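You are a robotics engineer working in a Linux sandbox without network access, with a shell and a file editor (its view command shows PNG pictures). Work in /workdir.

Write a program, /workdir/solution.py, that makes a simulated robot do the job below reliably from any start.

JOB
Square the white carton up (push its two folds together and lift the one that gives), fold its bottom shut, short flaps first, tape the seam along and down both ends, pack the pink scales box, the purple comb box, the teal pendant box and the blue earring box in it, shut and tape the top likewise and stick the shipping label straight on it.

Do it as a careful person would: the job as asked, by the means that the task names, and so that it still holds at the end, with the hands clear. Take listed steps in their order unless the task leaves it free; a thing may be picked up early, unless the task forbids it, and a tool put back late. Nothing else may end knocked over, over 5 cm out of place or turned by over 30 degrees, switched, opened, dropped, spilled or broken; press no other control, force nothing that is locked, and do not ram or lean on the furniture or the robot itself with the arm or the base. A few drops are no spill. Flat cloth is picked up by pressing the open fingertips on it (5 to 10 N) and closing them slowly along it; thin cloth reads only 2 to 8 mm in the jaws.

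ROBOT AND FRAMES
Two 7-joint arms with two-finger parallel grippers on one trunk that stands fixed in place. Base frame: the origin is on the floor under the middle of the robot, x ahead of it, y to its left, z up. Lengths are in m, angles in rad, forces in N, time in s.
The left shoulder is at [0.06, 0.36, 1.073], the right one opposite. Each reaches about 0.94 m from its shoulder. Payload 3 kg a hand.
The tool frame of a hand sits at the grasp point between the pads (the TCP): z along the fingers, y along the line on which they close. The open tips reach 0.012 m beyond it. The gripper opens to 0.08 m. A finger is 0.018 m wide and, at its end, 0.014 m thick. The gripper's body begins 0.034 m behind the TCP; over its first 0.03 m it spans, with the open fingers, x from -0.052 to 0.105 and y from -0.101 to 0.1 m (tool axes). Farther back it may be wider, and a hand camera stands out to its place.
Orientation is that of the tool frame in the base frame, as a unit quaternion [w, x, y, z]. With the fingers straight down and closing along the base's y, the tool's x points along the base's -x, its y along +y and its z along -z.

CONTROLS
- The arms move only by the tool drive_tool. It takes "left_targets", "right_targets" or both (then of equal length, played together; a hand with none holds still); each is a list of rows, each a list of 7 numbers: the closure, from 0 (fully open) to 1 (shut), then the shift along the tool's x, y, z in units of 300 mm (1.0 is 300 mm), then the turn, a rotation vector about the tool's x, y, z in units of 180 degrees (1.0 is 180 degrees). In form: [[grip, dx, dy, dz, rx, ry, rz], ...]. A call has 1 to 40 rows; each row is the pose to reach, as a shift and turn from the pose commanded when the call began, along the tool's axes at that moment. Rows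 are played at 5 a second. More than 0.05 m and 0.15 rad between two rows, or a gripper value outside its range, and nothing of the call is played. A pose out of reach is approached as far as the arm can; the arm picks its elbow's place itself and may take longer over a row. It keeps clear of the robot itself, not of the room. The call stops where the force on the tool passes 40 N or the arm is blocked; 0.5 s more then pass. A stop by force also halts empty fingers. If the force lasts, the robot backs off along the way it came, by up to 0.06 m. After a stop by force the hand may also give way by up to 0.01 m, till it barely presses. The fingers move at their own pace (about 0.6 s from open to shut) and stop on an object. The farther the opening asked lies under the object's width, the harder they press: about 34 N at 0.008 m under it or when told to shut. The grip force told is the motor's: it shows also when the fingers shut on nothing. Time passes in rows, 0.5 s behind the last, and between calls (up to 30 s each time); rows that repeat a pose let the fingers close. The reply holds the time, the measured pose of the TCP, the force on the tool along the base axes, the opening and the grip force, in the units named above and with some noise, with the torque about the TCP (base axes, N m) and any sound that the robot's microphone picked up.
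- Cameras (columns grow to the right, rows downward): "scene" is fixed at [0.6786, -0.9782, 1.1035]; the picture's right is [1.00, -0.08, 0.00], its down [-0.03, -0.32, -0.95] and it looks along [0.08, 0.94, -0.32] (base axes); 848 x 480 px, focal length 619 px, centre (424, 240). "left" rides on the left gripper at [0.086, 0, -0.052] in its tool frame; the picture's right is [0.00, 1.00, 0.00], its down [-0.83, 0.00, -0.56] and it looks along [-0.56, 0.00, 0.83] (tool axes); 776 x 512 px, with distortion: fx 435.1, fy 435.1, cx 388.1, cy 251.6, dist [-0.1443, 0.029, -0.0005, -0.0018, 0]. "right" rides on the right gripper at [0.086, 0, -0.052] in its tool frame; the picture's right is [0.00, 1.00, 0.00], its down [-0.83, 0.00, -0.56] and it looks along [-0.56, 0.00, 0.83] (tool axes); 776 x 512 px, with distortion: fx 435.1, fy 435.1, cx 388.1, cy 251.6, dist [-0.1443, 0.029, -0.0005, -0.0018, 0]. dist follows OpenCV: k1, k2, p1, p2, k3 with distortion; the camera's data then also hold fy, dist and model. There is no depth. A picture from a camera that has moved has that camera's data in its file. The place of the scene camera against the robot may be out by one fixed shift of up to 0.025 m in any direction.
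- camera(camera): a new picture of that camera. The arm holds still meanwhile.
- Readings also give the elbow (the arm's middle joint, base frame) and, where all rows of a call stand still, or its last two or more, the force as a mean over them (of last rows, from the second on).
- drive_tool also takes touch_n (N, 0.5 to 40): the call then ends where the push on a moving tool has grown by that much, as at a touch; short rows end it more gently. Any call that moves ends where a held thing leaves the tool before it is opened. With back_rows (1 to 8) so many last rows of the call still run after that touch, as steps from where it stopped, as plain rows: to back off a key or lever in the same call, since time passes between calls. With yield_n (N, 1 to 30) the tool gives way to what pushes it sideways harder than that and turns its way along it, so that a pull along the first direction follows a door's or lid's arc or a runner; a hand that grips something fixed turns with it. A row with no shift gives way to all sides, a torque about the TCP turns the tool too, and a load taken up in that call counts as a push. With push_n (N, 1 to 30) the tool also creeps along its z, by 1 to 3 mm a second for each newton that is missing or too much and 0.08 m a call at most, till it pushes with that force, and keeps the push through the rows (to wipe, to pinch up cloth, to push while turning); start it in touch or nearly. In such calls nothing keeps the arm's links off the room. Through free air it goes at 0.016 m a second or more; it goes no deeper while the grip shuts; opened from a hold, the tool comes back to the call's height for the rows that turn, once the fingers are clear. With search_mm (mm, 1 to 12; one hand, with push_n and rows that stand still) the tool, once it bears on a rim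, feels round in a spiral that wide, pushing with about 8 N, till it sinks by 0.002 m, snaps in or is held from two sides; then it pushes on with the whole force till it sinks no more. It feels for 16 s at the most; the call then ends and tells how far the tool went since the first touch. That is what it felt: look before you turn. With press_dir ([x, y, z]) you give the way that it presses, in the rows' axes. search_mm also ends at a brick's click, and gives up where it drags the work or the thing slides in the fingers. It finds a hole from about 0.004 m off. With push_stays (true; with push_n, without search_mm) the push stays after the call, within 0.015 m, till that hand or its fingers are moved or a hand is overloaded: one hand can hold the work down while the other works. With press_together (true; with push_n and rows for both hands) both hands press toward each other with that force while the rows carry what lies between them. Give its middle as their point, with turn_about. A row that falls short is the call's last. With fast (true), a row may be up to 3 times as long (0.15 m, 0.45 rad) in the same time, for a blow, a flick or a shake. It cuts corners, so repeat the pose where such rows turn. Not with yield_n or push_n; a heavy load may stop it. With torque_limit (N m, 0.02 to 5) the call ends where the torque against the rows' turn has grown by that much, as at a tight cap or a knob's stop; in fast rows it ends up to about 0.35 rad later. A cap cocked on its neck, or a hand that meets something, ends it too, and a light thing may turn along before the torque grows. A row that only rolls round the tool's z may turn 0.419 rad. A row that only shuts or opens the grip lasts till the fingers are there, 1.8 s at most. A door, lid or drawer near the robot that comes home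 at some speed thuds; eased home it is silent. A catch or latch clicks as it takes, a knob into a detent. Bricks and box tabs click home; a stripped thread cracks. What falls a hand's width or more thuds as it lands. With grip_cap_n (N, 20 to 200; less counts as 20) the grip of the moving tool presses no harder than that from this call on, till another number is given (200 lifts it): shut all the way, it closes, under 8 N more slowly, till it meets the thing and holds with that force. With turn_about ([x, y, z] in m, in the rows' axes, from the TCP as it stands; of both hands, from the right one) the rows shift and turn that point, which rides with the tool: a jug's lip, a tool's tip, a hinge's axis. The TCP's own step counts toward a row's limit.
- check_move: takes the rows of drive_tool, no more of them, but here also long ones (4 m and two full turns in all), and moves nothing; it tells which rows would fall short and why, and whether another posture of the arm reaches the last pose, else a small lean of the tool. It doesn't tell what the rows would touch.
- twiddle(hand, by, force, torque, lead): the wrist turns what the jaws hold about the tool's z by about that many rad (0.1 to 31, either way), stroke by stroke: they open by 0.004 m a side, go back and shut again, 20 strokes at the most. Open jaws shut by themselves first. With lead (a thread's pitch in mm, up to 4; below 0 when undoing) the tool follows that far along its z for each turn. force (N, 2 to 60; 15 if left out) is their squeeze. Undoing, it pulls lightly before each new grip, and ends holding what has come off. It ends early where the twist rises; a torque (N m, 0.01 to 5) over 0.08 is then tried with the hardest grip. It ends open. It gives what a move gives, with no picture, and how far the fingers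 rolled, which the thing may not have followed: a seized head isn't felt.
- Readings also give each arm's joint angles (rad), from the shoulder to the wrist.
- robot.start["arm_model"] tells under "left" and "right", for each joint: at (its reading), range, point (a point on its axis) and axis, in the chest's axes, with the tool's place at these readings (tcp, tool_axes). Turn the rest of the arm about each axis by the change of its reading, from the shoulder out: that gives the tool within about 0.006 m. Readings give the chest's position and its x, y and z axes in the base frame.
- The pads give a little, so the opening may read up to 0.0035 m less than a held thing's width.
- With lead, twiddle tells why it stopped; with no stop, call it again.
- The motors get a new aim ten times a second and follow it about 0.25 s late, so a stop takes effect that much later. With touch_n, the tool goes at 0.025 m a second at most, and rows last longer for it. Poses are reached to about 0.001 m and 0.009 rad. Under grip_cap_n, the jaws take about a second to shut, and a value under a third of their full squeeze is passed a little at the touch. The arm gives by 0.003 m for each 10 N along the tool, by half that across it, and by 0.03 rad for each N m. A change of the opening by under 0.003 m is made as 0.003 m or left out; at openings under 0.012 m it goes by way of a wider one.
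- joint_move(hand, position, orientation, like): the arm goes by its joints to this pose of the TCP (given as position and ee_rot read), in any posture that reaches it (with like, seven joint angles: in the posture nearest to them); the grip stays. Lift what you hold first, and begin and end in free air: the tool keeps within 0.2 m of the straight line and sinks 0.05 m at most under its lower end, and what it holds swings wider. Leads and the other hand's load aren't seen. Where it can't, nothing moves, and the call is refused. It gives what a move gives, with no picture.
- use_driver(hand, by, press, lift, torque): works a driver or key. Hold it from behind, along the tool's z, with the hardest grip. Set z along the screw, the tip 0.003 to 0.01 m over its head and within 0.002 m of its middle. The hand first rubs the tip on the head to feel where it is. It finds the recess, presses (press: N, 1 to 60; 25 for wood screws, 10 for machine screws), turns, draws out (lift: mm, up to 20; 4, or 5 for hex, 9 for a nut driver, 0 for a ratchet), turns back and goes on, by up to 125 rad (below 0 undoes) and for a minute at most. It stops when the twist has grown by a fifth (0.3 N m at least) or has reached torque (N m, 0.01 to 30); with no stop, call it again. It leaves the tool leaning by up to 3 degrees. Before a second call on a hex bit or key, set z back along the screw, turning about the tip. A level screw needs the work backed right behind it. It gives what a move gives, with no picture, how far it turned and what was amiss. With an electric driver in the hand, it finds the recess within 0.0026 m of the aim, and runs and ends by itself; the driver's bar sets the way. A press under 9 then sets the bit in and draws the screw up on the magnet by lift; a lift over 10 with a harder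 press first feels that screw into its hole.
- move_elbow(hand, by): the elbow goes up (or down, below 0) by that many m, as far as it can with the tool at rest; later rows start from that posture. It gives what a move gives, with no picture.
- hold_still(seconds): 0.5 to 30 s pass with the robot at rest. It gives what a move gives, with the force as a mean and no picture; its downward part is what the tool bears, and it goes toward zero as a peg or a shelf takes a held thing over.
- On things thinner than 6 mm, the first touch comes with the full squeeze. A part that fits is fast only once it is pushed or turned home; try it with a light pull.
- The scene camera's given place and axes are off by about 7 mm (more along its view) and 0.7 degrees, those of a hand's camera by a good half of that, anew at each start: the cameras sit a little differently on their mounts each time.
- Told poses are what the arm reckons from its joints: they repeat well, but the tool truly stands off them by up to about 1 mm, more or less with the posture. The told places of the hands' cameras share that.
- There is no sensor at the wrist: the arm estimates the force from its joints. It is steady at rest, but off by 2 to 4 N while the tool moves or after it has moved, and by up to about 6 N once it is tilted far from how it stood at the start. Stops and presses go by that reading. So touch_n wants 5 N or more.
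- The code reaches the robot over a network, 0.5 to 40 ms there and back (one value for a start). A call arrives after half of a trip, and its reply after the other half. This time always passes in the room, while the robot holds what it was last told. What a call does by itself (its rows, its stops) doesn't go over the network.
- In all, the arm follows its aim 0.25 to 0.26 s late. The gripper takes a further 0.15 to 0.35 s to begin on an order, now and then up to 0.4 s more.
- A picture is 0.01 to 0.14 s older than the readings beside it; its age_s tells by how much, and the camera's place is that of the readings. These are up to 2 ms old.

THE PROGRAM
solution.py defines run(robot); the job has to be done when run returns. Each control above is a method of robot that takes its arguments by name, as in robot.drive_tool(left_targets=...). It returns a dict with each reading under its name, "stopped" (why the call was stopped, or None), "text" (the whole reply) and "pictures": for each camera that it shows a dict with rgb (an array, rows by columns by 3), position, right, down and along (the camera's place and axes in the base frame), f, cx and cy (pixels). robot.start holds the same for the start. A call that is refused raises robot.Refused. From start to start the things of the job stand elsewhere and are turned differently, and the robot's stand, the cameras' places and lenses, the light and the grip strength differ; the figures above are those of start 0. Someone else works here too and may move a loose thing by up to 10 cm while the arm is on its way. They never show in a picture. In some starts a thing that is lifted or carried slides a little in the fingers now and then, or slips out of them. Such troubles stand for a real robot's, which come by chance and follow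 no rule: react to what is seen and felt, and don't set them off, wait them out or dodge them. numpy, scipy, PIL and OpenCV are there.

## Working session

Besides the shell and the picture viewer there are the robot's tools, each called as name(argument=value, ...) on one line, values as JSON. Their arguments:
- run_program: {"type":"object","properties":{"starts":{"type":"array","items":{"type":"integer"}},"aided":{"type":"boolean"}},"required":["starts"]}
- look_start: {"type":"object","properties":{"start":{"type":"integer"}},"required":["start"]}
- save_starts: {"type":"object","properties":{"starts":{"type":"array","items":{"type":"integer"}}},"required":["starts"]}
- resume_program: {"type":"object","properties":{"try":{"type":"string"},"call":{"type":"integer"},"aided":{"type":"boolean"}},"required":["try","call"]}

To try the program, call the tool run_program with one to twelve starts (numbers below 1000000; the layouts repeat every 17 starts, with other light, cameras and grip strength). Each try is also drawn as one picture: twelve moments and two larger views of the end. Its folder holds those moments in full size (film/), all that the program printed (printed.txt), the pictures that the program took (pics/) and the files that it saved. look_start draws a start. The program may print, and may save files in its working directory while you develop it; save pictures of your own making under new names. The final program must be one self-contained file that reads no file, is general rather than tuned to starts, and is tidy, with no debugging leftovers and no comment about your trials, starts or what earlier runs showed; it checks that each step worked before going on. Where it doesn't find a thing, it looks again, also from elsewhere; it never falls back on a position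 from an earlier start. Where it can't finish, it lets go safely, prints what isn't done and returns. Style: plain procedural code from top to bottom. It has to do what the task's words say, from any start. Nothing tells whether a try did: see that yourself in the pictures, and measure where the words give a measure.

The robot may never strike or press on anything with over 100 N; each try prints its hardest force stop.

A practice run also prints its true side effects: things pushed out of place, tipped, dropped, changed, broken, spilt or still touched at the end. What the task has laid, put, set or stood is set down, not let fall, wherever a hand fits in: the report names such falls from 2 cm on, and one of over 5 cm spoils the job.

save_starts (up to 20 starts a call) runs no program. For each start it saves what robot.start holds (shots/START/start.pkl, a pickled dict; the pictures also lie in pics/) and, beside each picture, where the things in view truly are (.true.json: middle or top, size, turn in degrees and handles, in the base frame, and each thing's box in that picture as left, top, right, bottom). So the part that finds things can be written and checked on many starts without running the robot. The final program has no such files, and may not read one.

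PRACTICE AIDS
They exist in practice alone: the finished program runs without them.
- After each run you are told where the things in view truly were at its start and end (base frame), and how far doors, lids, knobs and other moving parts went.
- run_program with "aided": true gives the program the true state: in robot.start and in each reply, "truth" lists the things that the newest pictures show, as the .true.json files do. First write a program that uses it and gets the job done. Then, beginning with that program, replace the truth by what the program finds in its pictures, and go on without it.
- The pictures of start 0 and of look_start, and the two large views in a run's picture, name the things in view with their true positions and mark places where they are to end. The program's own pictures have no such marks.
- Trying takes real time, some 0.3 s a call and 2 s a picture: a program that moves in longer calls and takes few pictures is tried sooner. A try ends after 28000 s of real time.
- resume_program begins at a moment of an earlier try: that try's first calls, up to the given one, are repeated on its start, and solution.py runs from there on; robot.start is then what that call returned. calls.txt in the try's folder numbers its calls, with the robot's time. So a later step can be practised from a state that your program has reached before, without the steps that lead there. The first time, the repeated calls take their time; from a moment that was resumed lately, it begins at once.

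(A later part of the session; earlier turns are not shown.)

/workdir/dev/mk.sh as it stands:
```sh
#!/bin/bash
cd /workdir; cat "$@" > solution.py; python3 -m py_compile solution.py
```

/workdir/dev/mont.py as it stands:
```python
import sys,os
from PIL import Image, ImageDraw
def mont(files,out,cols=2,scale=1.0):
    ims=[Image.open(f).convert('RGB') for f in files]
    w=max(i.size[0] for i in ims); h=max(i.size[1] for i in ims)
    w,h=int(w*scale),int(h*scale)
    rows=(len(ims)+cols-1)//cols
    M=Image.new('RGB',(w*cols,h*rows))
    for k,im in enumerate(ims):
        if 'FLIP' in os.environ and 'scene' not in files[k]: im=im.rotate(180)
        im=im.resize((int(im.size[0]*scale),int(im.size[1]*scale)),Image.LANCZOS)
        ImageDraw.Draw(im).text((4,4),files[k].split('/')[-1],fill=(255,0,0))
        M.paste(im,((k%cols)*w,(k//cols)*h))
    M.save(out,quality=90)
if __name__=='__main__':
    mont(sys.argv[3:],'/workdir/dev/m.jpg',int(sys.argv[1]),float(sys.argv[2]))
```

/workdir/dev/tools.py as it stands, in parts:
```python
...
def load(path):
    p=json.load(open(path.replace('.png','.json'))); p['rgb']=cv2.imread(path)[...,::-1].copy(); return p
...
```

```bash
cd /workdir && cat src/f_carton.py
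```

```text
# ---------------------------------------------------------------- squaring and turning the carton

def at_folds(F, left, right, leans=(8, 8), depths=(0.008, 0.008)):
    """Both hands' poses with the fingers' inner edges, so far from their tips, at points (y, z) over the table."""
    return [at_height(F, TABLE) @ tips([0, *point], axes(side * 90, lean), (0.009, 0, 0.012 - depth))
            for side, point, lean, depth in zip((1, -1), (left, right), leans, depths)]


def squeeze():
    return (force("left")[1] - force("right")[1]) / 2


def lay_out():
    """Slides the flat carton, and any box in its way, so that there is room at both folds and at the work place."""
    fixed, outline = obstacles("gun", "label"), cloud(solids["carton"], 0.02)

    def worth(F):
        hands = np.concatenate([hand_points(T, 0.05) for T in at_folds(F, (0.216, 0.01), (-0.216, 0.01))])
        points = np.concatenate([hands, apply(F, outline)])
        crowding = sum(max(F[1, 3] + 0.3 - things[name][1, 3], 0) for name in BOXES)
        return min(gap(points, fixed), 0.015) - 0.02 * crowding - 0.01 * abs(F[1, 3] - WORK[1, 3]) - 0.0005 * abs(yaw_of(F))

    for _ in range(4):
        F = things["carton"]
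        goal = max((placed(WORK[0, 3], y, F[2, 3], yaw) for y in np.arange(-0.33, -0.1, 0.005) for yaw in (0, -5, 5)), key=worth)
        clear_boxes([(goal, [-0.145, -0.21, -1], [0.145, 0.212, 0.01]), (goal, [-0.05, 0, -1], [0.05, 0.245, 0.01]),
                     (WORK, [-0.14, -0.1, 0], [0.24, 0.105, 0.93])])
        if close(F, goal, 0.008, 3):
            return
        grip(0.004, 0.004)
        pair = [tips(apply(F, [-0.02, side * 0.155, 0.011]), rot(Y, -12) @ axes(side * 58)) for side in (1, -1)]
        travel(0.92, left=raised(pair[0], 0.07), right=raised(pair[1], 0.07))
        for hand, T in zip(HANDS, pair):
            move(**{hand: raised(T, 0.008)}, step=0.006, touch_n=8)
            move(**{hand: raised(aims[hand], -0.02)}, step=0.002, touch_n=5)
        pair = [raised(aims[hand], -0.003) for hand in HANDS]
        move_both([pair] + [[between(F, goal, share) @ inv(F) @ T for T in pair] for share in np.linspace(0.1, 1, 10)],
                  step=0.006, turn=0.04, rest=1)
        things["carton"] = goal
        travel(1, **{hand: pose([0.6, goal[1, 3] + side * 0.19, 1], axes()) for hand, side in SIDE.items()})
        if not see("carton", [look(hand) for hand in HANDS]):
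            locate("carton", "right", 1.08)
    raise Trouble("the flat carton could not be laid out")


# While the carton opens, its bottom corner stays on the table and both folds rise. Each line gives:
# the slope of the long and of the short wall, the hands' leans, how far along its wall each hand is,
# how deep below the fingertips each bears, how far the corner has slid, and the slack at each hand.
OPENING = np.array([[0, 0, 8, 8, 0.24, 0.17, 0.008, 0.008, 0, 0],
                    [0, 10, 8, 8, 0.24, 0.17, 0.008, 0.008, 0, 0],
                    [0, 30, 15, 8, 0.24, 0.17, 0.008, 0.008, 0, 0.002],
                    [15, 40, 25, 8, 0.24, 0.17, 0.008, 0.008, 0.015, 0.003],
                    [26, 54, 38, 15, 0.24, 0.17, 0.008, 0.008, 0.05, 0.002],
                    [34, 66, 52, 25, 0.24, 0.17, 0.008, 0.008, 0.09, 0.003],
                    [45, 72, 65, 40, 0.235, 0.17, 0.004, 0.004, 0.13, 0.004],
                    [57, 75, 75, 58, 0.225, 0.165, 0, 0, 0.13, 0.004],
                    [68, 45, 78, 58, 0.225, 0.165, 0, 0, 0.13, 0.004],
                    [70, 20, 78, 52, 0.225, 0.165, 0, 0, 0.13, 0.004]])


def heading(degrees):
    return np.array([np.cos(np.radians(degrees)), np.sin(np.radians(degrees))])


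def open_tube(F, half):
    """From fingers that press both folds, half apart from F: opens the carton past square and leaves it lying."""
    def pair(long, short, left_lean, right_lean, left, right, left_depth, right_depth, slid, slack):
        corner = np.array([half - 0.24 + slid, 0.009])
        return at_folds(F, corner + left * heading(long) + [slack, 0],
                        corner + (right + 2 * half - 0.41) * heading(180 - short) - [slack, 0],
                        (left_lean, right_lean), (left_depth, right_depth))

    def follow(lines):
        move_both([pair(*line) for a, b in zip(lines, lines[1:]) for line in np.linspace(a, b, 13)[1:]], rest=2)

    def upright(slope, slack):
        left = np.array([half - 0.106, 0.009]) + 0.225 * heading(slope)
        return at_folds(F, left, left + (0.1775 + slack) * heading(slope + 90), (85, 85), (0, 0))

    follow(OPENING[:8])
    inward = 0.012 * unit(aims["right"][:3, 3] - aims["left"][:3, 3])
    move(pose(inward) @ aims["left"], pose(-inward) @ aims["right"], step=0.0015, touch_n=6)
    ask("hold_still", seconds=4)
    follow(OPENING[7:])
    move(right=pose(-0.03 * Y) @ aims["right"], step=0.005)
    move(right=upright(90, 0.03)[1])
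    move(left=[upright(slope, 0)[0] for slope in np.linspace(70, 90, 11)], rest=2)
    move(right=upright(90, -0.001)[1], step=0.005, rest=2)
    move(*(pose(0.03 * side * Y) @ aims[hand] for hand, side in SIDE.items()), step=0.005, rest=2)
    shape_carton("lying", F @ pose([0, half - 0.1945, 0]))


def square_up():
    lay_out()
    F = things["carton"]
    grip(0.05, 0.05)
    travel(0.95, **dict(zip(HANDS, at_folds(F, (0.215, 0.1), (-0.215, 0.1)))))
    move(*at_folds(F, (0.215, 0.025), (-0.215, 0.025)), step=0.015, touch_n=8)
    if move(*at_folds(F, (0.215, 0.01), (-0.215, 0.01)), step=0.004, rest=2, touch_n=8):
        raise Trouble("there is no room beside the carton's folds")
    for half in np.arange(0.209, 0.194, -0.002):
        move(*at_folds(F, (half, 0.01), (-half, 0.01)), rest=2)
        if squeeze() > 7:
            break
    else:
        raise Trouble("the fingers do not meet the folds")
    open_tube(F, half)
    locate_carton()
    carry_carton("standing", WORK, 90, (0.05, 0), 90, 0.07)


def carry_carton(stage, goal, pitch, hold, lean, opening):
    """Presses the long walls between both hands and moves the carton to goal, just over the table, pitching it forward.

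    stage is what it then is; hold (x, z) and lean say where and how the fingers then bear on it.
    """
    K, corners = things["carton"], cloud([SHAPES[stage]], 1)

    def pair(share, half, lift):
        T = between(K, goal, share) @ pose([0, 0, 0], rot(Y, pitch * (share - 1)))
        T = raised(T, TABLE + lift - apply(T, corners)[:, 2].min())
        return [T @ tips([hold[0], side * half, hold[1]], axes(side * 90, lean), (0.009 * (lean < 90), 0, 0.012))
                for side in (1, -1)]

    grip(opening, opening)
    move_both([pair(0, 0.15, 0.05), pair(0, 0.125, 0)])
    move(*pair(0, 0.096, 0), step=0.008, rest=2)
    for half in np.arange(0.087, 0.08, -0.001):
        move(*pair(0, half, 0.003), step=0.002, rest=2)
        if squeeze() > 8:
            break
    else:
        raise Trouble("the fingers do not meet the carton's walls")
    move_both([pair(share, half, 0.005) for share in np.linspace(0, 1, 25)], step=0.012, rest=2)
    move(*pair(1, half, 0.002), step=0.003, rest=1)
    move(*pair(1, 0.11, 0.002), step=0.005, rest=1)
    move(*pair(1, 0.15, 0.05))
    shape_carton(stage, goal)


def true_up(stage):
    """Finds the carton and, where need be, moves it back to the work place. Returns its pose."""
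    for _ in range(4):
        K = locate_carton()
        if close(at_height(K, 0), WORK, 0.008, 2.5):
            return K
        carry_carton(stage, WORK, 0, (0, 0.044), 77, 0.07)
    raise Trouble("the carton does not stay in its place")


def turn_over():
    shape_carton("bottom up", things["carton"])
    locate_carton()
    carry_carton("on end", pose(0.055 * X) @ WORK, 90, (0.02, 0.015), 90, 0.03)
    locate_carton()
    carry_carton("open", WORK, 90, (0.022, 0.044), 77, 0.07)


# ---------------------------------------------------------------- folding

def fold_short_flaps(C):
    """Bends both end flaps far in, each with one finger of an open hand, so that they stay flat. C: between the creases."""
    def pair(inward, z, lean, pitch):
        return [C @ tips([end * (0.1218 - inward), 0, z], rot(Y, -pitch * (end > 0)) @ axes(-90 * end, lean), (0, -0.054, 0.012))
                for end in (-1, 1)]

    grip(0.08, 0.08)
    move(C @ pose([-0.18, 0.15, 0.15], axes(90, 30)), C @ pose([0.12, -0.16, 0.15], axes(-90, 30)))
    move(*pair(-0.015, 0.115, 20, 25))
    move(*pair(-0.015, 0.072, 20, 22), step=0.01)
    move_both([pair(0.005, 0.072, 20, 20), pair(0.02, 0.069, 20, 18), pair(0.032, 0.062, 20, 16), pair(0.042, 0.045, 20, 14),
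               pair(0.042, 0.02, 18, 10)], step=0.005, rest=1)
    blocked = move_both([pair(0.04, 0, 16, 5), pair(0.038, -0.036, 15, 0), pair(0.027, -0.037, 15, 0)],
                        step=0.003, rest=3, touch_n=25)
    move_both([pair(0.038, -0.025, 15, 0), pair(0.04, 0.02, 16, 5), pair(0.042, 0.1, 20, 12)], step=0.008)
    move(C @ pose([-0.15, 0.14, 0.13], axes(90, 40)), C @ pose([0.1, -0.14, 0.13], axes(-90, 40)))
    return not blocked


def fold_long_flaps(C):
    """Bends both long flaps down flat and lets them spring back half way. False if they jam."""
    def pair(angle, off):
        radius, lean = 0.065 - angle * 0.0001, 65 - 0.1 * max(angle - 45, 0)
        y, z = [0.0868, 0.001] + radius * heading(90 + angle) + (0.0108 + off) * heading(angle)
        return [C @ tips([-0.025 * side, side * y, z], axes(side * 90, lean), (0, 0, 0.005)) for side in (1, -1)]

    grip(0.05, 0.05)
    move_both([pair(0, 0.03), pair(0, 0.008)], rest=1)
    reached = 0
    for angle in (45, 90):
        if move_both([pair(a, 0) for a in np.linspace(reached, angle, 12)], rest=3, touch_n=20):
            break
        reached = angle
    move_both([pair(a, 0.003) for a in np.linspace(reached, 0, 12)])
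    return reached == 90


def fold_flaps(stage):
    for _ in range(3):
        C = raised(true_up(stage), 0.0505)
        if fold_short_flaps(C) and fold_long_flaps(C):
            return
    raise Trouble("the flaps do not fold down")
```

```bash
cd /workdir && cat src/g_tape.py src/h_run.py src/mk.sh
```

```text
# ---------------------------------------------------------------- taping

GRIP = pose([-0.05, -0.0165, 0], axes(0, -7))  # the right tool in the gun's frame; the camera backs the handle
ROLLER = pose([0.1425, -0.0515, 0])
GUN_WAITS = placed(0.68, -0.5, 0.98, -80)
END = 0.1235  # from the carton's middle to an end wall


def take_gun():
    """Grasps the tape gun and lifts it."""
    grip(right=0.05, grip_cap_n=200)
    locate("gun", "right")
    for _ in range(5):
        if hover("gun", "right", raised(things["gun"] @ pose(0.035 * X) @ GRIP, 0.12), 0.9):
            before = things["gun"]
            if not hover("gun", "right", raised(before @ GRIP, 0.055), 0.82):
                continue
            things["gun"] = before
            if not move(right=before @ GRIP, step=0.005, rest=2, touch_n=8):
                grip(right=0)
                if abs(width("right") - 0.022) < 0.004:
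                    move(right=raised(before @ GRIP, 0.15), step=0.02, rest=2)
                    return
                grip(right=0.05)
            locate("gun", "right")
    raise Trouble("the tape gun could not be grasped")


def put_gun_back(home):
    G = home @ GRIP
    move(right=raised(G, 0.1), step=0.02, turn=0.06)
    move(right=raised(G, 0.025), step=0.015, rest=2)
    move(right=raised(G, -0.004), step=0.002, touch_n=5)
    grip(right=0.05)
    things["gun"] = home
    move(right=raised(G, 0.2))


def rolling(S, x, z, slant, y=0.0):
    """The right tool's pose with the gun's roller at a point of S, the gun slanting back from upright."""
    return S @ pose([x, y, z], np.column_stack([-Z, X, -Y]) @ rot(Z, slant)) @ inv(ROLLER) @ GRIP


def lay_tape(S):
    """Rolls tape up the far end, along the seam and down the near end, and cuts it. S: the middle of the shut flaps.

    Returns whether the tape was heard to unroll on both ends.
    """
    def on_both_flaps(z):
        return S @ tips([-0.07, 0, z], axes(0, -25), (0.009, 0, 0.012))

    def on_left_flap(y, z):
        return S @ tips([0, y, z], axes(-90, -35), (0.009, 0, 0.012))

    grip(left=0.064)
    travel(S[2, 3] + 0.13, left=on_both_flaps(0.09))
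    move(left=on_both_flaps(0.004), step=0.006)
    move(left=on_both_flaps(-0.003), step=0.002, rest=2)

    def roll(x, z, slant, step=0.004):
        """Takes the roller to a point. Returns what was heard on the way."""
        sounds.clear()
        move(right=rolling(S, x, z, slant), step=step, rest=2)
        return set(sounds)

    def bear(x, z, slant, toward, free):
        """Advances the roller (toward: x, z) till it presses. free is the force in free air. Returns where it is then."""
        for advance in np.arange(0, 0.013, 0.002):
            spot = np.array([x, z]) + advance * np.array(toward)
            roll(*spot, slant, 0.002)
            if (free - force("right"))[::2] @ toward > 4.5:
                return spot
        raise Trouble("the gun's roller does not meet the carton")

    move(right=rolling(S, 0.12, 0.04, 10, -0.15), turn=0.08)
    roll(END + 0.022, 0.025, 4, 0.04)
    settle("right")
    roll(END + 0.022, -0.05, 4, 0.015)
    free = force("right")
    x, _ = bear(END + 0.006, -0.05, 4, (-1, 0), free)
    unrolled = [roll(x, -0.003, 4)]
    move(right=[rolling(S, *([x - 0.011, -0.002] + 0.011 * heading(a)), 4 + a / 8) for a in (20, 40, 60, 75, 90)], rest=2)
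    _, z = bear(END - 0.012, 0.009, 15, (0, -1), free)
    roll(0.07, z, 15)

    move(left=[on_both_flaps(0.02), pose([0, 0.16, 0.03]) @ on_both_flaps(0.02)], step=0.02)
    grip(left=0.08)
    move(left=[on_left_flap(0.12, 0.06), on_left_flap(0.062, 0.01)])
    move(left=on_left_flap(0.062, -0.008), step=0.002, rest=2)
    for x, slant in ((0, 35), (-0.06, 42), (0.003 - END, 48)):
        roll(x, z, slant, 0.006)
        if x > -0.1:
            _, z = bear(x, z, slant, (0, -1), free)

    move(right=[rolling(S, x - END, z, 54) for x, z in ((-0.003, 0.007), (-0.008, 0.003), (-0.012, -0.003), (-0.014, -0.008))],
         step=0.002, rest=2)
    x, _ = bear(-0.006 - END, -0.008, 56, (1, 0), force("right"))
    unrolled.append(roll(x, -0.06, 56))
    for slant in (45, 40, 35, 30):
        if "snap" in roll(x - 0.003, -0.06, slant, 0.008):
            break
    move(right=[rolling(S, -0.05 - END, -0.06, 40), rolling(S, -0.05 - END, 0.05, 20), rolling(S, -0.05 - END, 0.05, 20, -0.2)],
         step=0.01)
    return all("rip" in heard for heard in unrolled)


def seam_taped(S):
    """Looks whether tape runs all along the seam and down the near end."""
    travel(S[2, 3] + 0.17, left=S @ pose([-0.12, 0, 0.17], axes()))
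    view = look("left")
    park("left")
    seam = [[x, y, 0] for x in np.linspace(-0.115, 0.115, 24) for y in (-0.008, 0.008)]
    end = [[-END, y, z] for z in np.linspace(-0.04, -0.01, 4) for y in (-0.008, 0.008)]
    return all(np.nanmean(sample(view, "brown", apply(S, spots))) > 0.8 for spots in (seam, end))


def tape_seam(stage):
    shape_carton(stage, things["carton"])
    home, laid = things["gun"], False
    for _ in range(6):
        try:
            if not close(things["gun"], home, 0.04, 20):
                take_gun()
                put_gun_back(home)
            S = raised(true_up(stage), 0.0535)
            if laid and seam_taped(S):
                return
            take_gun()
            home = things["gun"]
            move(right=GUN_WAITS @ GRIP, step=0.01, turn=0.06)
            laid = lay_tape(S)
            move(right=GUN_WAITS @ GRIP, step=0.03, turn=0.08)
            put_gun_back(home)
            park("left")
        except Slipped:
            things["gun"] = placed(*(aims["right"] @ inv(GRIP))[:2, 3], TABLE + 0.029)
            grip(right=0.05)
            park("left", "right")
            locate("gun", "right", 1.08)
    raise Trouble("the seam could not be taped")


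# ---------------------------------------------------------------- the label

def pinching(L, ahead, z, pitch):
    """The left tool's pose with the jaws one above the other, pointing along L's x and pitch degrees down."""
    return L @ tips([ahead, 0, z], rot(Y, pitch - 90) @ axes(-90))


def peel_label():
    grip(left=0.04)
    locate("label", "left")
    for _ in range(5):
        if hover("label", "left", things["label"] @ pose([-0.05, 0, 0.09], axes(0, -25)), 0.93):
            break
    E = things["label"] @ pose(-0.057 * X)
    travel(0.93, left=pinching(E, -0.04, 0.12, 45))
    move(left=pinching(E, -0.015, 0.03, 45), rest=1)
    look("left")
    move(left=pinching(E, 0.016, 0, 45), step=0.004, rest=2, touch_n=8)
    grip(left=0.02)
    move(left=pinching(E, 0.021, 0.017, 45), step=0.004, rest=2)
    grip(left=0, grip_cap_n=200)
    move(left=[pinching(E, ahead, z, 45) for ahead, z in ((0.025, 0.035), (0.033, 0.06), (0.033, 0.14))], step=0.008, rest=2)
    look("left")


def stick_label():
    shape_carton("shut", things["carton"])
    L = locate_carton() @ pose([0, 0.045, 0.0535])

    def thumb(x, y, z):
        return L @ tips([x, y, z], axes(-90, 55), (-0.009, 0, 0.012))

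    peel_label()
    move(left=pinching(L, 0.012, 0.11, 55), step=0.02, rest=3)
    settle("left")
    look("left")
    move(left=[pinching(L, ahead, z, 55) for ahead, z in ((0.012, 0.087), (0.005, 0.075), (-0.006, 0.06), (-0.018, 0.045),
                                                         (-0.027, 0.03), (-0.031, 0.02))], step=0.005, rest=2)
    grip(right=0.05)
    move(right=thumb(0.07, -0.15, 0.1))
    move(right=thumb(0.07, -0.005, 0.02), step=0.02, rest=2)
    move(right=thumb(0.07, -0.005, -0.005), step=0.003, rest=2)
    grip(left=0.012)
    move(left=[pinching(L, ahead, z, 55) for ahead, z in ((-0.04, 0.018), (-0.06, 0.018), (-0.07, 0.02), (-0.09, 0.06))], step=0.003)
    move(left=pose([0, 0.25, 0.08]) @ aims["left"])
    move(right=thumb(0.07, -0.005, 0.02), step=0.01)
    grip(right=0.024)
    for x in (0.019, -0.019):
        move(right=thumb(x, -0.005, 0.02), step=0.01)
        move(right=thumb(x, -0.005, -0.005), step=0.003, rest=3)
        move(right=thumb(x, -0.005, 0.02), step=0.01)
    move(right=thumb(0, -0.25, 0.12))
    travel(1.0, left=L @ pose([-0.02, 0, 0.12], axes()))
    look("left")
    move(left=pose(0.3 * Y) @ aims["left"])


# ---------------------------------------------------------------- the job

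STEPS = [("find the things", survey),
         ("square the carton up", square_up),
         ("fold the bottom shut", lambda: fold_flaps("standing")),
         ("tape the bottom", lambda: tape_seam("bottom up")),
         ("turn the carton over", turn_over),
         ("pack the boxes", pack_boxes),
         ("fold the top shut", lambda: fold_flaps("open")),
         ("tape the top", lambda: tape_seam("shut")),
         ("stick the label on", stick_label)]


def run(robot):
    latest.update(robot.start, robot=robot)
    for hand in HANDS:
        aims[hand], jaws[hand] = tool(hand), 0.08
    for number, (_, step) in enumerate(STEPS):
        try:
            step()
        except Trouble as trouble:
            print(f"Stopped because {trouble}. Not done: {', '.join(name for name, _ in STEPS[number:])}.")
            return
    print("The carton is packed, taped and labelled.")
#!/bin/bash
# mk.sh: final build. mk.sh dev [LAST] [extra.py]: with hooks
cd /workdir; cat src/[a-h]_*.py > solution.py
if [ "$1" = dev ]; then cat dev/hooks.py >> solution.py; echo "LAST, SCENE = ${2:-99}, True" >> solution.py; [ -n "$3" ] && cat $3 >> solution.py; fi
python3 -c "import solution" && wc -l solution.py
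```

```bash
cd /workdir && cat dev/hooks.py dev/tr.sh dev/show.sh dev/fake.py dev/vt.py dev/sub.py; ls runs | tail -30
```

```text
# ======================= development hooks =======================
import sys, json, pickle, glob, time, traceback
LOG = open("log.txt", "w"); CK = open("ck.pkl", "wb"); D = {"n": 0, "calls": 0, "T": {}, "last": {}}
NAMES = {"pink": "pink scales box", "purple": "purple comb box", "teal": "teal pendant box", "blue": "blue earring box", "gun": "teal tape gun", "label": "shipping label"}
def log(*a): print(*a, file=LOG, flush=True)
def where():
    f = sys._getframe(2); out = []
    while f and f.f_code.co_name != "run":
        if f.f_code.co_name not in ("ask", "drive", "move", "move_both", "<listcomp>", "<lambda>", "<dictcomp>", "<genexpr>", "_ask", "_see", "_look", "_wrapped"): out.append(f)
        f = f.f_back
    return "/".join(g.f_code.co_name for g in out[:2][::-1]) + ":%d" % (out[0].f_lineno if out else 0)
def carton_text(T):
    c = T.get("white carton")
    return "" if not c else "C%s y%s t%s %s" % (c["centre"], c["yaw"], c["tilt"], " ".join("%s=%d" % ("".join(w[0].upper() if w == "back" else w[0] for w in k.split()[2:4]), round(t["now"])) for k, t in sorted(T.items()) if "now" in t and abs(t["now"]) > 1.5 and k.split()[2:4] not in (["back", "wall"], ["right", "wall"])))
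def truth_changes():
    T = D["T"] = {t["name"]: t for t in latest.get("truth") or []}; out = []
    now = {"carton": carton_text(T), **{k: "%s%s y%s t%s" % (k, T[n]["centre"], T[n]["yaw"], T[n]["tilt"]) for k, n in NAMES.items() if n in T}}
    for k, s in now.items():
        if s and D["last"].get(k) != s: out.append(s); D["last"][k] = s
    return "; ".join(out).replace(", ", " ").replace(" 0.", " .").replace("[0.", "[.").replace("-0.", "-.")
_ask0, _see0, _look0 = ask, see, look
def _ask(control, **a):
    D["calls"] += 1
    try: _ask0(control, **a)
    except Trouble as e: log("REFUSED", where(), e); raise
    ch = truth_changes()
    if control != "camera":
        hs = [h for h in HANDS if h + "_targets" in a] or HANDS
        extra = [l[:140] for l in latest["text"].split("\n") if not l.startswith(("left_", "right_", "chest", "t:", "truth", "left joints", "right joints")) and l.strip()]
        extra = ["TOUCH" if "as much as was asked" in l else l for l in extra]
        log("%d t%.0f %s" % (D["calls"], latest["t"], where()), *["%s%s F%s w%.0f e%.0f,%.0f" % (h[0], np.round(np.array(latest[h + "_position"]) * 1000).astype(int).tolist(), np.round(force(h)).astype(int).tolist(), width(h) * 1000, latest[h + "_elbow"][1] * 100, latest[h + "_elbow"][2] * 100) for h in hs], *extra)
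    if ch: log("     =", ch)
def _see(name, views, radius=0.13):
    t0 = time.process_time(); ok = _see0(name, views, radius); T = things[name]; t = D["T"].get(NAMES.get(name)); err = ""
    if t: err = "err %s %.0f" % (np.round((T[:3, 3] - t["centre"]) * 1000).astype(int), (yaw_of(T) - t["yaw"] + 45) % 90 - 45)
    log("   see", name, ok, "%.2f" % D.get("fit", 0), T[:2, 3].round(4), "%.1f" % yaw_of(T), err, "%.1fs" % (time.process_time() - t0))
    return ok
_search0 = search
def search(*a):
    r = _search0(*a); D["fit"] = r[1]; return r
def snap(cam, tag=""):
    ask("camera", camera=cam); keep(cam, tag)
def keep(cam, tag):
    D["n"] += 1; p = latest["pictures"][cam]; nm = "v%03d_%s_%s" % (D["n"], cam, tag)
    cv2.imwrite(nm + ".png", p["rgb"][..., ::-1])
    json.dump({**{k: np.asarray(v).tolist() for k, v in p.items() if k != "rgb"}, "truth": latest.get("truth"), "hands": {h: tool(h).tolist() for h in HANDS}, "opening": width(cam) if cam in HANDS else 0, "things": {k: v.tolist() for k, v in things.items()}, "camera": {k: np.asarray(v).tolist() for k, v in cameras.get(cam, {}).items()}}, open(nm + ".json", "w"))
    log("   pic", nm)
def _look(hand):
    v = _look0(hand); keep(hand, where().split("/")[-1].split(":")[0]); return v
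ask, see, look = _ask, _see, _look
STATE = ("aims", "jaws", "things", "cameras", "models", "solids")
def run(robot):
    latest.update(robot.start, robot=robot); first = 0; t0 = time.time()
    for hand in HANDS: aims[hand], jaws[hand] = tool(hand), 0.08
    if latest["t"] > 0:
        best = None
        for f in sorted(glob.glob("/workdir/runs/*/ck.pkl")):
            with open(f, "rb") as fh:
                while True:
                    try: e = pickle.load(fh)
                    except Exception: break
                    if abs(e["t"] - latest["t"]) < 20 and np.abs(np.array(e["at"]) - [latest[h + "_position"] for h in HANDS]).max() < 0.002 and (best is None or abs(e["t"] - latest["t"]) <= abs(best["t"] - latest["t"])): best = e
        first = best["step"]; D["calls"] = best["calls"]
        for k in STATE:
            if k in best: globals()[k].update(best[k])
    for number, (name, step) in list(enumerate(STEPS))[first:LAST]:
        pickle.dump({"step": number, "t": latest["t"], "calls": D["calls"], "at": [latest[h + "_position"] for h in HANDS], **{k: globals()[k] for k in STATE}}, CK); CK.flush()
        log("#### STEP %d %s at call %d t%.0f real %.0f" % (number, name, D["calls"], latest["t"], time.time() - t0))
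        try:
            if number and SCENE: snap("scene", "step%d" % number)
            step()
        except Trouble as trouble:
            log("TROUBLE", trouble, [(f.name, f.lineno) for f in traceback.extract_tb(trouble.__traceback__)][1:]); log([latest[h + "_joint angles"] for h in HANDS], [latest[h + "_elbow"] for h in HANDS]); print("TROUBLE", name, trouble)
            snap("scene", "trouble"); snap("left", "trouble"); snap("right", "trouble"); return
    snap("scene", "end"); log("DONE real %.0f" % (time.time() - t0))
#!/bin/bash
# tr.sh RUN [n]: lines before TROUBLE of each start of a run
cd /workdir; for d in runs/$1_*; do echo "== $d"; grep -v "pic v\|^     =" $d/log.txt | grep -B${2:-3} -E "^TROUBLE|^DONE" | cut -c1-${W:-260}; grep -a -A30 Traceback $d/printed.txt | tail -5; done
#!/bin/bash
# show.sh cols scale glob : log of last run + montage
cd /workdir; d=$(dev/last.sh); echo $d; cut -c1-${W:-200} $d/log.txt | tail -n ${N:-60}; grep -a -A12 Traceback $d/printed.txt | tail -8
[ -n "$3" ] && python3 dev/mont.py $1 $2 $(for g in ${@:3}; do ls $d/$g*.png; done); true
# kinematic dry run of the whole program: python3 fake.py [layouts]
from plan import *
import importlib, kin
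exec(open('/workdir/src/h_run.py').read(), vt.__dict__)
src=open('/workdir/src/e_boxes.py').read(); exec(src[src.index('def drag_box'):src.index('def clear_boxes')], vt.__dict__)
src=open('/workdir/src/b_move.py').read(); exec(src[src.index('def grip'):src.index('def settle')], vt.__dict__)
Q={}; BAD={}; HIT={}; cnt=[0]
def site():
    f=sys._getframe(2); out=[]
    while f and len(out)<2:
        if f.f_code.co_name not in ('drive','move','move_both','travel','grip','<lambda>','<module>','settle'): out.append('%s:%d'%(f.f_code.co_name,f.f_lineno))
        f=f.f_back
    return '/'.join(out[::-1])
def fdrive(paths,**o):
    s=site(); n=max(map(len,paths.values()))
    for k in list(range(0,n,3))+[n-1]:
        W={}
        for h,p in paths.items():
            T=p[min(k,len(p)-1)]; Q[h],e=kin.ik(h,T,Q[h],20,0.15); lo,hi=kin.M[h]['rng'].T
            m=np.minimum(Q[h]-lo,hi-Q[h]); r=norm(apply(T,[0,0,-.21])-[.06,.36*SIDE[h],1.073])
            P=hand_points(T,jaws[h] if jaws[h] else .05); P=np.r_[P,apply(T,cloud([([-.06,-.06,-.27],[.06,.06,-.16])],.04))]
            for nm in things:
                if nm=='carton' and not any(w in s for w in ('take_gun','hover','locate:','peel','park','put_gun','pick_box','drag_box')): continue
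                if nm=='gun' and h=='right' and any(w in s for w in ('gun','tape','roll')): continue
                if nm=='label' and 'label' in s and h=='left' and 'hover' not in s: continue
                if nm in BOXES and any(w in s for w in ('_box','in_carton')): continue
                g=gap(P,obstacles(nm))
                if g<.006 and g<HIT.get((s,h,nm),[9])[0]: p=min(P,key=lambda p:gap(p[None],obstacles(nm))); HIT[s,h,nm]=(g,apply(inv(T),p).round(3),p.round(3))
            if P[:,2].min()<TABLE-.004: HIT[s,h,'table']=(P[:,2].min()-TABLE,)
            if e>.002 or r>.797 or m.min()<.06:
                b=BAD.setdefault((s,h),[0,0,9,0,None]); b[0]=max(b[0],e); b[1]=max(b[1],r); b[4]=T[:3,3].round(2)
                if m.min()<b[2]: b[2:4]=m.min(),m.argmin()+1
        d=norm(kin.fk('left',Q['left'])[1][5]-kin.fk('right',Q['right'])[1][5])
        if d<.25: b=BAD.setdefault((s,'both'),[0,9,9,0,None]); b[1]=min(b[1],d)
    for h,p in paths.items(): aims[h]=p[-1]
    sounds.extend(['rip','snap'])
    return o.get('touch_n')==5
def fforce(h):
    cnt[0]+=1; f=sys._getframe(1)
    if f.f_code.co_name=='squeeze': return Y*SIDE[h]*9
    if f.f_code.co_name=='bear': return -5*np.insert(np.array(f.f_locals['toward'],float),1,0)+f.f_locals['free']
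    return np.zeros(3)
vt.drive=fdrive; vt.force=fforce; vt.ask=lambda *a,**k:None; vt.look=lambda h:None; vt.see=lambda *a,**k:True; vt.tool=lambda h:aims[h]
vt.width=lambda h:.052 if h=='left' else .022; vt.sample=lambda v,l,p:np.ones(len(p))
if __name__=='__main__':
  for s in (map(int,sys.argv[1:]) if sys.argv[1:] else range(17)):
    setup(s); BAD.clear(); HIT.clear()
    for h,y in (('left',.12),('right',-.26)):
        aims[h]=pose([.62,y,1.08],axes()); jaws[h]=.08; Q[h]=kin.follow(h,[aims[h]],verbose=False)[0][0]
    try:
        for n,st in vt.STEPS[1:]: st()
    except Trouble as e: print('TROUBLE',e)
    print('layout',s)
    for k,b in BAD.items(): print('   ',*k,'err %.3f r %.3f margin %.2f j%d'%tuple(b[:4]),b[4])
    for k,g in HIT.items(): print('    HIT',*k,'%.3f'%g[0],*g[1:])
import sys,pickle,json,glob,time; sys.path.insert(0,'/workdir/dev')
for f in ('a_geo','b_move','c_vis','d_things','e_boxes','f_carton','g_tape'): exec(open('/workdir/src/%s.py'%f).read())
import os; os.chdir('/workdir')
from col import truthof
np.set_printoptions(suppress=True,precision=4,linewidth=200)
def tool_of(r,h):
    w,x,y,z=r[h+'_ee_rot']; return pose(r[h+'_position'],Rotation.from_quat([x,y,z,w]).as_matrix())
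def shot(s,h,cam=None):
    r=pickle.load(open('/workdir/shots/%d/start.pkl'%s,'rb')); p=r['pictures'][h]
    v=make_view(p,r[h+'_grip_width'],cam or calib(s,h)); v['rgb']=p['rgb']; return v
def draw(v,items,scale=1):
    im=cv2.resize(v['rgb'][...,::-1],None,fx=scale,fy=scale,interpolation=cv2.INTER_CUBIC)
    for model,T in items:
        eye=apply(inv(T),v['eye'][:3,3])
        for c,P,a,b in model:
            rim=(((eye-P)*a).sum(1)>0)!=(((eye-P)*b).sum(1)>0)
            for u,w in zip(*project(v,apply(T,P[rim]))):
                if np.isfinite(u): cv2.circle(im,(int((u+.5)*scale),int((w+.5)*scale)),1,(0,0,255),-1)
    return im
def mont(ims,cols,path='/workdir/dev/m.jpg'):
    ims=list(ims)+[ims[0]*0]*(-len(ims)%cols); cv2.imwrite(path,np.vstack([np.hstack(ims[i:i+cols]) for i in range(0,len(ims),cols)]))
def runview(f,cam=None,w=0.08):
    j=json.load(open(f.replace('.png','.json'))); j['rgb']=cv2.imread(f.replace('.json','.png'))[...,::-1].copy()
    w=j.get('opening',w)
    if j.get('camera') and cam is None: cam={k:np.array(x) for k,x in j['camera'].items()}
    v=make_view(j,w,cam or calib(int(f.split('start')[1].split('/')[0]),'left' if '_left_' in f else 'right')); v['rgb']=j['rgb']; v['things']={k:np.array(x) for k,x in j.get('things',{}).items()}; v['hands']={k:np.array(x) for k,x in j.get('hands',{}).items()}; v['truth']={t['name']:t for t in j.get('truth') or []}; return v

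CAL=pickle.load(open('dev/cal.pkl','rb')) if os.path.exists('dev/cal.pkl') else {}
def calib(s,h):
    if (s,h) not in CAL:
        r=pickle.load(open('/workdir/shots/%d/start.pkl'%s,'rb')); CAL[s,h]=calibrate([r['pictures'][h]],r[h+'_grip_width']); pickle.dump(CAL,open('dev/cal.pkl','wb'))
    return CAL[s,h]

def layer(v,k): return cv2.cvtColor(np.uint8(np.nan_to_num(v[k],nan=.5).clip(0,1)*255),cv2.COLOR_GRAY2BGR)
def rv(run,n): return runview(glob.glob('/workdir/runs/%03d_*/v%03d_*.png'%(run,n))[0]) if isinstance(run,int) else runview(glob.glob('/workdir/runs/%s*/v%03d_*.png'%(run,n))[0])
def sub(f,a,b,n=1):
    f='/workdir/src/'+[x for x in __import__('os').listdir('/workdir/src') if x.startswith(f+'_')][0] if len(f)==1 else f
    s=open(f).read(); assert s.count(a)>=1,(f,a); assert n==0 or s.count(a)==n,(f,a,s.count(a)); open(f,'w').write(s.replace(a,b))
037_start9
038_start9
039_start9
040_start9
041_start9
042_start9
043_start9
045_start9
046_start9
047_start9
048_start9
049_start9
050_start9
051_start0
051_start8
051_start9
052_start9
053_start9
054_start0
054_start13
054_start15
054_start2
054_start5
054_start8
055_start0
055_start2
055_start6
055_start8
056_start8
057_start8
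```

```bash
cd /workdir && for d in runs/0[2-5]*; do if grep -q "left the tool" $d/log.txt 2>/dev/null; then echo "== $d"; grep -v "pic v" $d/log.txt | grep -B4 -A1 "left the tool" | cut -c1-230; fi; done | head -90
```

```text
== runs/024_start9
  #3 press [0.641, -0.058, 0.876] yaw -179.0 tilt 90 Bb=89.8 Bt=0.8 fb=90.0 lb=92.8 rb=92.8 
at t164 | r [0.6838, -0.4935, 0.7673] F [1.2, -1.0, 1.3] w 0.0500
grip t166 | r [0.6836, -0.4935, 0.7675] F [-0.8, 0.0, 3.9] w 0.0220
up t168 | r [0.684, -0.4944, 0.9176] F [-0.6, -0.4, -3.1] w 0.0220
   STOP ['stopped in row 5 (right hand): the held thing left the tool; the commanded pose is now the measured one']
turned t170 | r [0.6641, -0.4372, 0.942] F [0.8, -0.5, 2.0] w 0.0000 heard: thud stopped in row 5 (right hand): the held thing left the tool; the commanded pose is now the measured one
ready t176 | l [0.5766, -0.1466, 0.9466] F [0.4, 2.2, 5.5] w 0.0500 | r [0.839, -0.1409, 1.0721] F [0.4, -1.8, 0.5] w 0.0000
== runs/050_start9
97 t212 tape_seam/lay_tape:887 l[574, -152, 953] F[0, 1, 8] w64
     = C[.638 -.061 .876] y-178.0 t90 Bb=80 fb=81 lw=90 rb=89
98 t214 tape_seam/lay_tape:888 l[574, -152, 946] F[1, 1, 11] w63
     = C[.638 -.061 .876] y-178.0 t90 Bb=87 fb=87 lw=90 rb=90
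99 t216 tape_seam/lay_tape:902 r[694, -398, 1044] F[0, -1, 1] w0 stopped in row 7 (right hand): the held thing left the tool; the commanded pose is now the measured one
     = C[.638 -.061 .876] y-178.0 t90 Bb=84 fb=85 lw=90 rb=89; gun[.679 -.418 .769] y-79.0 t0
TROUBLE the arm stopped: stopped in row 7 (right hand): the held thing left the tool; the commanded pose is now the measured one [('<lambda>', 1011), ('tape_seam', 940), ('lay_tape', 902), ('move', 152), ('drive', 138)]
_force: 31.4
--
right_elbow: [0.239, -0.38, 1.3461]
right joints allow a turn about the tool's z of: [1.047, -4.712]
chest position: [-0.0002, 0.0001, 1.0728]
chest axes: [[1.0, 0.0, 0.0001], [0.0, 1.0, 0.0], [-0.0001, 0.0, 1.0]]
stopped in row 7 (right hand): the held thing left the tool; the commanded pose is now the measured one
== runs/051_start9
   see purple True 0.87 [0.6585 0.1706] -100.8 err [0 2 0] 0 0.3s
204 t459 pack_boxes/pick_box:604 l[653, 142, 791] F[0, 1, 0] w66
205 t461 pack_boxes/pick_box:605 l[653, 143, 756] F[0, 0, 0] w66
206 t463 pick_box/grip:168 l[653, 143, 756] F[0, 0, 1] w49
207 t466 stow_box/travel:182 l[650, 59, 964] F[1, 1, 1] w39 heard: thud stopped in row 15 (left hand): the held thing left the tool; the commanded pose is now the measured one
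     = purple[.643 .072 .752] y164.0 t0
--
215 t478 pack_boxes/pick_box:605 l[670, 66, 757] F[1, 1, 0] w66 the left forearm leant on something, up to 5 N
     = C[.644 -.061 .792] y0.0 t90 Bb=90 fb=90 ft=3 lw=90; pink[.645 -.151 .76] y-89.0 t0
216 t479 pick_box/grip:168 l[670, 66, 756] F[1, 0, 2] w49 the left forearm leant on something, up to 6 N
     = C[.644 -.061 .792] y0.0 t90 Bb=90 fb=90 ft=4 lw=90; purple[.643 .073 .752] y165.0 t0
217 t482 stow_box/travel:182 l[665, 31, 966] F[0, 1, 0] w29 heard: thud stopped in row 9 (left hand): the held thing left the tool; the commanded pose is now the measured one
     = C[.644 -.062 .794] y0.0 t90 Bb=90 fb=90 lw=90; pink[.645 -.152 .76] y-89.0 t0; purple[.648 .051 .752] y-165.0 t0
== runs/053_start9
227 t502 pack_boxes/pick_box:621 l[590, 373, 791] F[1, 0, 0] w66
228 t505 pack_boxes/pick_box:622 l[590, 374, 756] F[0, 1, 1] w66
229 t506 pick_box/grip:168 l[590, 374, 756] F[0, 1, 1] w49
     = teal[.591 .364 .754] y-86.0 t0
230 t510 stow_box/travel:181 l[622, 76, 979] F[0, 2, 0] w34 heard: thud stopped in row 14 (left hand): the held thing left the tool; the commanded pose is now the measured one
     = teal[.616 .13 .754] y-89.0 t0
--
   see blue True 0.74 [0.7241 0.3536] -34.2 err [1 0 0] -1 0.2s
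259 t563 pack_boxes/pick_box:621 l[718, 358, 792] F[0, 0, 1] w66
260 t566 pack_boxes/pick_box:622 l[718, 358, 757] F[0, -1, 1] w66
261 t567 pick_box/grip:168 l[718, 358, 757] F[0, -1, 1] w49
262 t569 stow_box/travel:181 l[718, 359, 966] F[0, 0, 1] w29 stopped in row 6 (left hand): the held thing left the tool; the commanded pose is now the measured one
     = blue[.721 .31 .755] y23.0 t180
== runs/054_start5
412 t928 lay_tape/roll:946 r[415, -151, 957] F[-3, 2, -3] w22 heard: snap
     = gun[.46 -.15 .929] y2.0 t90
413 t936 tape_seam/lay_tape:985 r[444, -350, 1089] F[1, 2, -5] w22
     = gun[.476 -.349 1.048] y3.0 t90
414 t941 tape_seam:1015 r[646, -450, 984] F[0, 2, 1] w0 heard: thud stopped in row 22 (right hand): the held thing left the tool; the commanded pose is now the measured one
     = gun[.515 -.492 .769] y-25.0 t0
== runs/055_start2
393 t832 tape_seam/lay_tape:941 l[579, -134, 868] F[-1, 1, 10] w63
     = C[.647 -.052 .792] y0.0 t90 Bt=81 fb=90 ft=80 lt=89 lw=90
394 t834 tape_seam/lay_tape:942 l[579, -135, 862] F[-1, 0, 12] w63
     = C[.647 -.052 .792] y0.0 t90 Bt=87 fb=90 ft=86 lt=90 lw=90
395 t838 tape_seam/lay_tape:959 r[734, -334, 1051] F[0, 2, -3] w0 heard: thud stopped in row 15 (right hand): the held thing left the tool; the commanded pose is now the measured one
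     = C[.646 -.051 .792] y0.0 t90 Bt=85 fb=90 ft=84 lt=89 lw=90; gun[.842 -.154 .789] y-104.0 t90
```

```bash
cd /workdir && ls runs/055_start2 | grep -v "^v0" | head -20; tail -3 runs/055_start2/calls.txt | cut -c1-200; grep -v "pic v" runs/054_start5/log.txt | sed -n '/^40[0-9] t/,/^43[0-9] t/p' | cut -c1-200 | head -50; cat dev/kin.py
```

```text
calls.txt
ck.pkl
film
film.png
log.txt
pics
printed.txt
solution.py
409 860.7 s camera
410 860.8 s camera
411 860.8 s camera
400 t894 tape_seam/lay_tape:971 l[644, -84, 870] F[-2, -3, 1] w80
401 t897 tape_seam/lay_tape:972 l[644, -84, 860] F[-6, -1, 14] w80
     = gun[.729 -.143 1.007] y2.0 t90
402 t902 lay_tape/roll:946 r[564, -147, 1034] F[0, -1, -2] w22 heard: rip, rip, rip
     = C[.644 -.062 .792] y1.0 t90 Bb=90 Bt=90 fb=90 ft=90 lt=90 lw=89; gun[.607 -.146 1.002] y2.0 t90
403 t904 bear/roll:946 r[564, -147, 1034] F[0, -1, -2] w22
404 t905 bear/roll:946 r[564, -147, 1032] F[-1, 0, 3] w22
405 t908 lay_tape/roll:946 r[484, -149, 1021] F[1, 1, 3] w22 heard: rip, rip
     = gun[.53 -.148 .996] y2.0 t90
406 t910 bear/roll:946 r[484, -149, 1021] F[1, 0, 3] w22
407 t913 lay_tape/roll:946 r[406, -151, 1009] F[-2, 1, 1] w22 heard: rip, rip
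     = C[.644 -.062 .792] y0.0 t90 Bb=90 Bt=90 fb=90 ft=90 lt=90 lw=89; gun[.454 -.149 .989] y2.0 t90
408 t919 tape_seam/lay_tape:978 r[373, -151, 980] F[1, 1, -4] w22
     = gun[.423 -.15 .965] y2.0 t90
409 t921 bear/roll:946 r[375, -152, 974] F[-5, 0, -4] w22 heard: rip
     = C[.645 -.062 .792] y1.0 t90 Bb=90 Bt=90 fb=90 ft=90 lt=90 lw=89; gun[.425 -.15 .959] y2.0 t90
410 t924 lay_tape/roll:946 r[374, -151, 923] F[-5, 1, -3] w22 heard: rip, snap, rip
     = gun[.425 -.149 .908] y2.0 t90
411 t926 lay_tape/roll:946 r[402, -151, 948] F[-1, 1, -4] w22
     = gun[.449 -.15 .924] y1.0 t90
412 t928 lay_tape/roll:946 r[415, -151, 957] F[-3, 2, -3] w22 heard: snap
     = gun[.46 -.15 .929] y2.0 t90
413 t936 tape_seam/lay_tape:985 r[444, -350, 1089] F[1, 2, -5] w22
     = gun[.476 -.349 1.048] y3.0 t90
414 t941 tape_seam:1015 r[646, -450, 984] F[0, 2, 1] w0 heard: thud stopped in row 22 (right hand): the held thing left the tool; the commanded pose is now the measured one
     = gun[.515 -.492 .769] y-25.0 t0
415 t943 tape_seam/grip:168 r[646, -450, 984] F[0, 2, 1] w50
416 t948 park/travel:181 l[581, 221, 1086] F[-1, -1, 0] w80
417 t949 travel/settle:176 l[580, 220, 1080] F[-1, 0, 0] w80
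418 t953 park/travel:181 r[580, -480, 1080] F[0, 0, 0] w50
     = C[.645 -.062 .792] y1.0 t90 Bb=90 Bt=90 ft=90 lt=90 lw=89
419 t954 locate/travel:181 r[571, -495, 1080] F[1, 1, 0] w50
     = C[.645 -.062 .792] y1.0 t90 Bt=90 ft=90 lt=90
     = C[.645 -.062 .792] y1.0 t90 Bt=90 ft=90 lt=90 rt=90
   see gun False 0.44 [ 0.6707 -0.4958] 0.0 err [156  -4   0] 25 0.3s
421 t956 locate/travel:181 r[560, -496, 1101] F[1, 1, 0] w50
     = C[.645 -.062 .792] y1.0 t90 Bt=90 ft=90 lt=90
   see gun True 0.51 [ 0.5175 -0.4903] -25.8 err [3 2 0] -1 0.4s
423 t958 take_gun/grip:168 r[560, -496, 1101] F[1, 1, 0] w50
424 t959 locate/travel:181 r[498, -490, 980] F[0, -1, 0] w50
     = C[.645 -.062 .792] y1.0 t90 Bb=90 Bt=90 ft=90 lt=90 lw=89 rt=90
     = C[.645 -.062 .792] y1.0 t90 Bb=90 Bt=90 ft=90 lt=90 lw=89
   see gun True 0.85 [ 0.516  -0.4912] -24.8 err [1 1 0] 0 0.4s
426 t962 hover/travel:181 r[509, -506, 889] F[0, 0, 0] w50
     = C[.645 -.062 .792] y1.0 t90 Bb=90 Bt=90 fb=90 ft=90 lt=90 lw=89
   see gun True 0.66 [ 0.5149 -0.4921] -24.2 err [0 0 0] 1 0.4s
428 t964 hover/travel:181 r[462, -486, 824] F[0, 0, 0] w50
   see gun True 0.92 [ 0.514  -0.4916] -24.6 err [-1  0  0] 0 0.5s
430 t968 tape_seam/take_gun:902 r[463, -486, 769] F[1, 0, 0] w50
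import numpy as np, pickle
from scipy.spatial.transform import Rotation as Rot
ST=pickle.load(open('/workdir/shots/0/start.pkl','rb')); AM=ST['arm_model']; CH=np.array([0,0,1.073])
def rod(a,t):
    K=np.array([[0,-a[2],a[1]],[a[2],0,-a[0]],[-a[1],a[0],0]]); return np.eye(3)+np.sin(t)*K+(1-np.cos(t))*K@K
M={h:dict(at=np.array(m['at']),rng=np.array(m['range']),pt=np.array(m['point'])+CH,ax=np.array([np.array(a)/np.linalg.norm(a) for a in m['axis']]),tcp=np.array(m['tcp'])+CH,R=Rot.from_matrix(np.array(m['tool_axes']).T).as_matrix()) for h,m in AM.items()}
def fk(h,q):
    m=M[h]; R=np.eye(3); t=np.zeros(3); P=[];A=[]
    for i in range(7):
        P.append(R@m['pt'][i]+t); A.append(R@m['ax'][i])
        Ri=rod(m['ax'][i],q[i]-m['at'][i]); t=t+R@(m['pt'][i]-Ri@m['pt'][i]); R=R@Ri
    T=np.eye(4); T[:3,:3]=R@m['R']; T[:3,3]=R@m['tcp']+t
    return T,np.array(P),np.array(A)
def ik(h,T,q,it=60,mid=0.0):
    m=M[h]; q=np.array(q,float); lo,hi=m['rng'].T
    for k in range(it):
        F,P,A=fk(h,q)
        e=np.r_[T[:3,3]-F[:3,3],0.3*Rot.from_matrix(T[:3,:3]@F[:3,:3].T).as_rotvec()]
        if np.linalg.norm(e)<2e-4 and k>2: break
        J=np.vstack([np.cross(A,F[:3,3]-P).T,0.3*A.T])
        n=np.linalg.norm(e); e2=e*min(1,0.08/max(n,1e-9))
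        w=np.ones(7)
        for _ in range(3):
            Jw=J*w; Ji=Jw.T@np.linalg.inv(Jw@Jw.T+1e-4*np.eye(6)); dq=w*(Ji@e2)
            bad=((q+dq<lo)|(q+dq>hi))&(w>0)
            if not bad.any(): break
            w[bad]=0
        s=(q-(lo+hi)/2)/((hi-lo)/2); g=-mid*s**5
        dq+=g-np.linalg.pinv(J,1e-3)@(J@g)
        q=np.clip(q+dq,lo,hi)
    return q,np.linalg.norm(e)
def between(A,B,s):
    w=Rot.from_matrix(A[:3,:3].T@B[:3,:3]).as_rotvec(); T=np.eye(4)
    T[:3,3]=A[:3,3]+s*(B[:3,3]-A[:3,3]); T[:3,:3]=A[:3,:3]@Rot.from_rotvec(s*w).as_matrix(); return T
def follow(h,Ts,q=None,verbose=True):
    q=M[h]['at'] if q is None else q; out=[]
    for T in Ts:
        A=fk(h,q)[0]; worst=0
        n=int(max(np.linalg.norm(A[:3,3]-T[:3,3])/0.05,Rot.from_matrix(A[:3,:3].T@T[:3,:3]).magnitude()/0.2))+1
        for i in range(n):
            q,e=ik(h,between(A,T,(i+1)/n),q,25,0.15); worst=max(worst,e)
        lo,hi=M[h]['rng'].T
        if verbose: print(h,np.round(T[:3,3],3),'err %.3f worst %.3f'%(e,worst),np.round(q,2),'margin %.2f j%d'%(np.minimum(q-lo,hi-q).min(),np.minimum(q-lo,hi-q).argmin()+1))
        out.append((q,e))
    return out
if __name__=='__main__':
    print(fk('left',[0.298, 0.862, 0.077, 1.127, -0.065, 1.159, 0.374])[0])
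    print(fk('right',[0.485, 0.585, -0.239, 1.733, -0.358, 0.215, 0.656])[0])
```

```bash
cd /workdir && cat > dev/q.py <<'E'
import json,glob
for s in range(17):
    T={}
    for f in glob.glob('/workdir/shots/%d/pics/*.true.json'%s):
        j=json.load(open(f)); j=j if isinstance(j,list) else j.get('things',j)
        for t in j: T[t['name']]=t
    g=T['teal tape gun']; c=T['white carton']
    print(s,g['centre'],g['yaw'],c['centre'][:2],c['yaw'])
print(g)
E
python3 dev/q.py; cat dev/plan.py | head -40; python3 dev/mont.py 2 0.8 shots/{0,2,5,9}/pics/*scene.png
```

```text
from vt import *
NM={"pink": "pink scales box", "purple": "purple comb box", "teal": "teal pendant box", "blue": "blue earring box", "gun": "teal tape gun", "label": "shipping label"}
import vt
latest['chest position']=np.array([0,0,1.073])
def setup(s):
    T={}
    for k in (s,s+17,s+34):
        if k<37: T={**truthof(k),**T}
    things.clear(); c=T['white carton']; shape_carton('flat',placed(*c['centre'],c['yaw']+90)@pose([0,-.085,0]))
    for k,n in NM.items():
        if n in T: things[k]=placed(*T[n]['centre'],T[n]['yaw']+90*(k=='label'))
    G=pickle.load(open('dev/guns.pkl','rb')) if os.path.exists('dev/guns.pkl') else {}
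    if s not in G:
        best=(None,0)
        for k in (s,s+17):
            r=search([shot(k,'right')],models['gun'],np.array([.78,-.52,TABLE+.029]),0.14,np.arange(-27,28,9),0.008)
            if r[1]>best[1]: best=r
        G[s]=best; pickle.dump(G,open('dev/guns.pkl','wb'))
    things['gun']=G[s][0]
def fake(name,path):
    a=things[name]; things[name]=path[-1]@inv(path[0])@a; print('  drag',name,a[:2,3].round(2),'->',things[name][:2,3].round(2),'%.0f'%(yaw_of(things[name])-yaw_of(a)),'%.1fs'%(time.time()-t0))
vt.drag_box=fake
class Done(Exception): pass
def g(*a,**k): raise Done
vt.grip=g
if __name__=='__main__':
  for s in (map(int,sys.argv[1:]) if sys.argv[1:] else range(17)):
    setup(s); t0=time.time(); print('layout',s,'carton',things['carton'][:2,3].round(3),'label',things['label'][:2,3].round(2),round(yaw_of(things['label'])),'gun',things['gun'][:2,3].round(2))
    try:
        try: lay_out()
        except Done as e:
            tb=e.__traceback__
            while tb.tb_frame.f_code.co_name!='lay_out': tb=tb.tb_next
            L=tb.tb_frame.f_locals; print('  goal',L['goal'][:2,3],'worth %.3f'%L['worth'](L['goal']))
        shape_carton('open',WORK); print('  --')
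        for n in BOXES:
            for i in range(8):
                if box_grasp(n,things[n],others(n)) is not None: break
                fake(*next_drag(n,[],True))
            else: print('  LOOP',n)Traceback (most recent call last):
  File "/workdir/dev/q.py", line 7, in <module>
    g=T['teal tape gun']; c=T['white carton']
      ~^^^^^^^^^^^^^^^^^
KeyError: 'teal tape gun'
```

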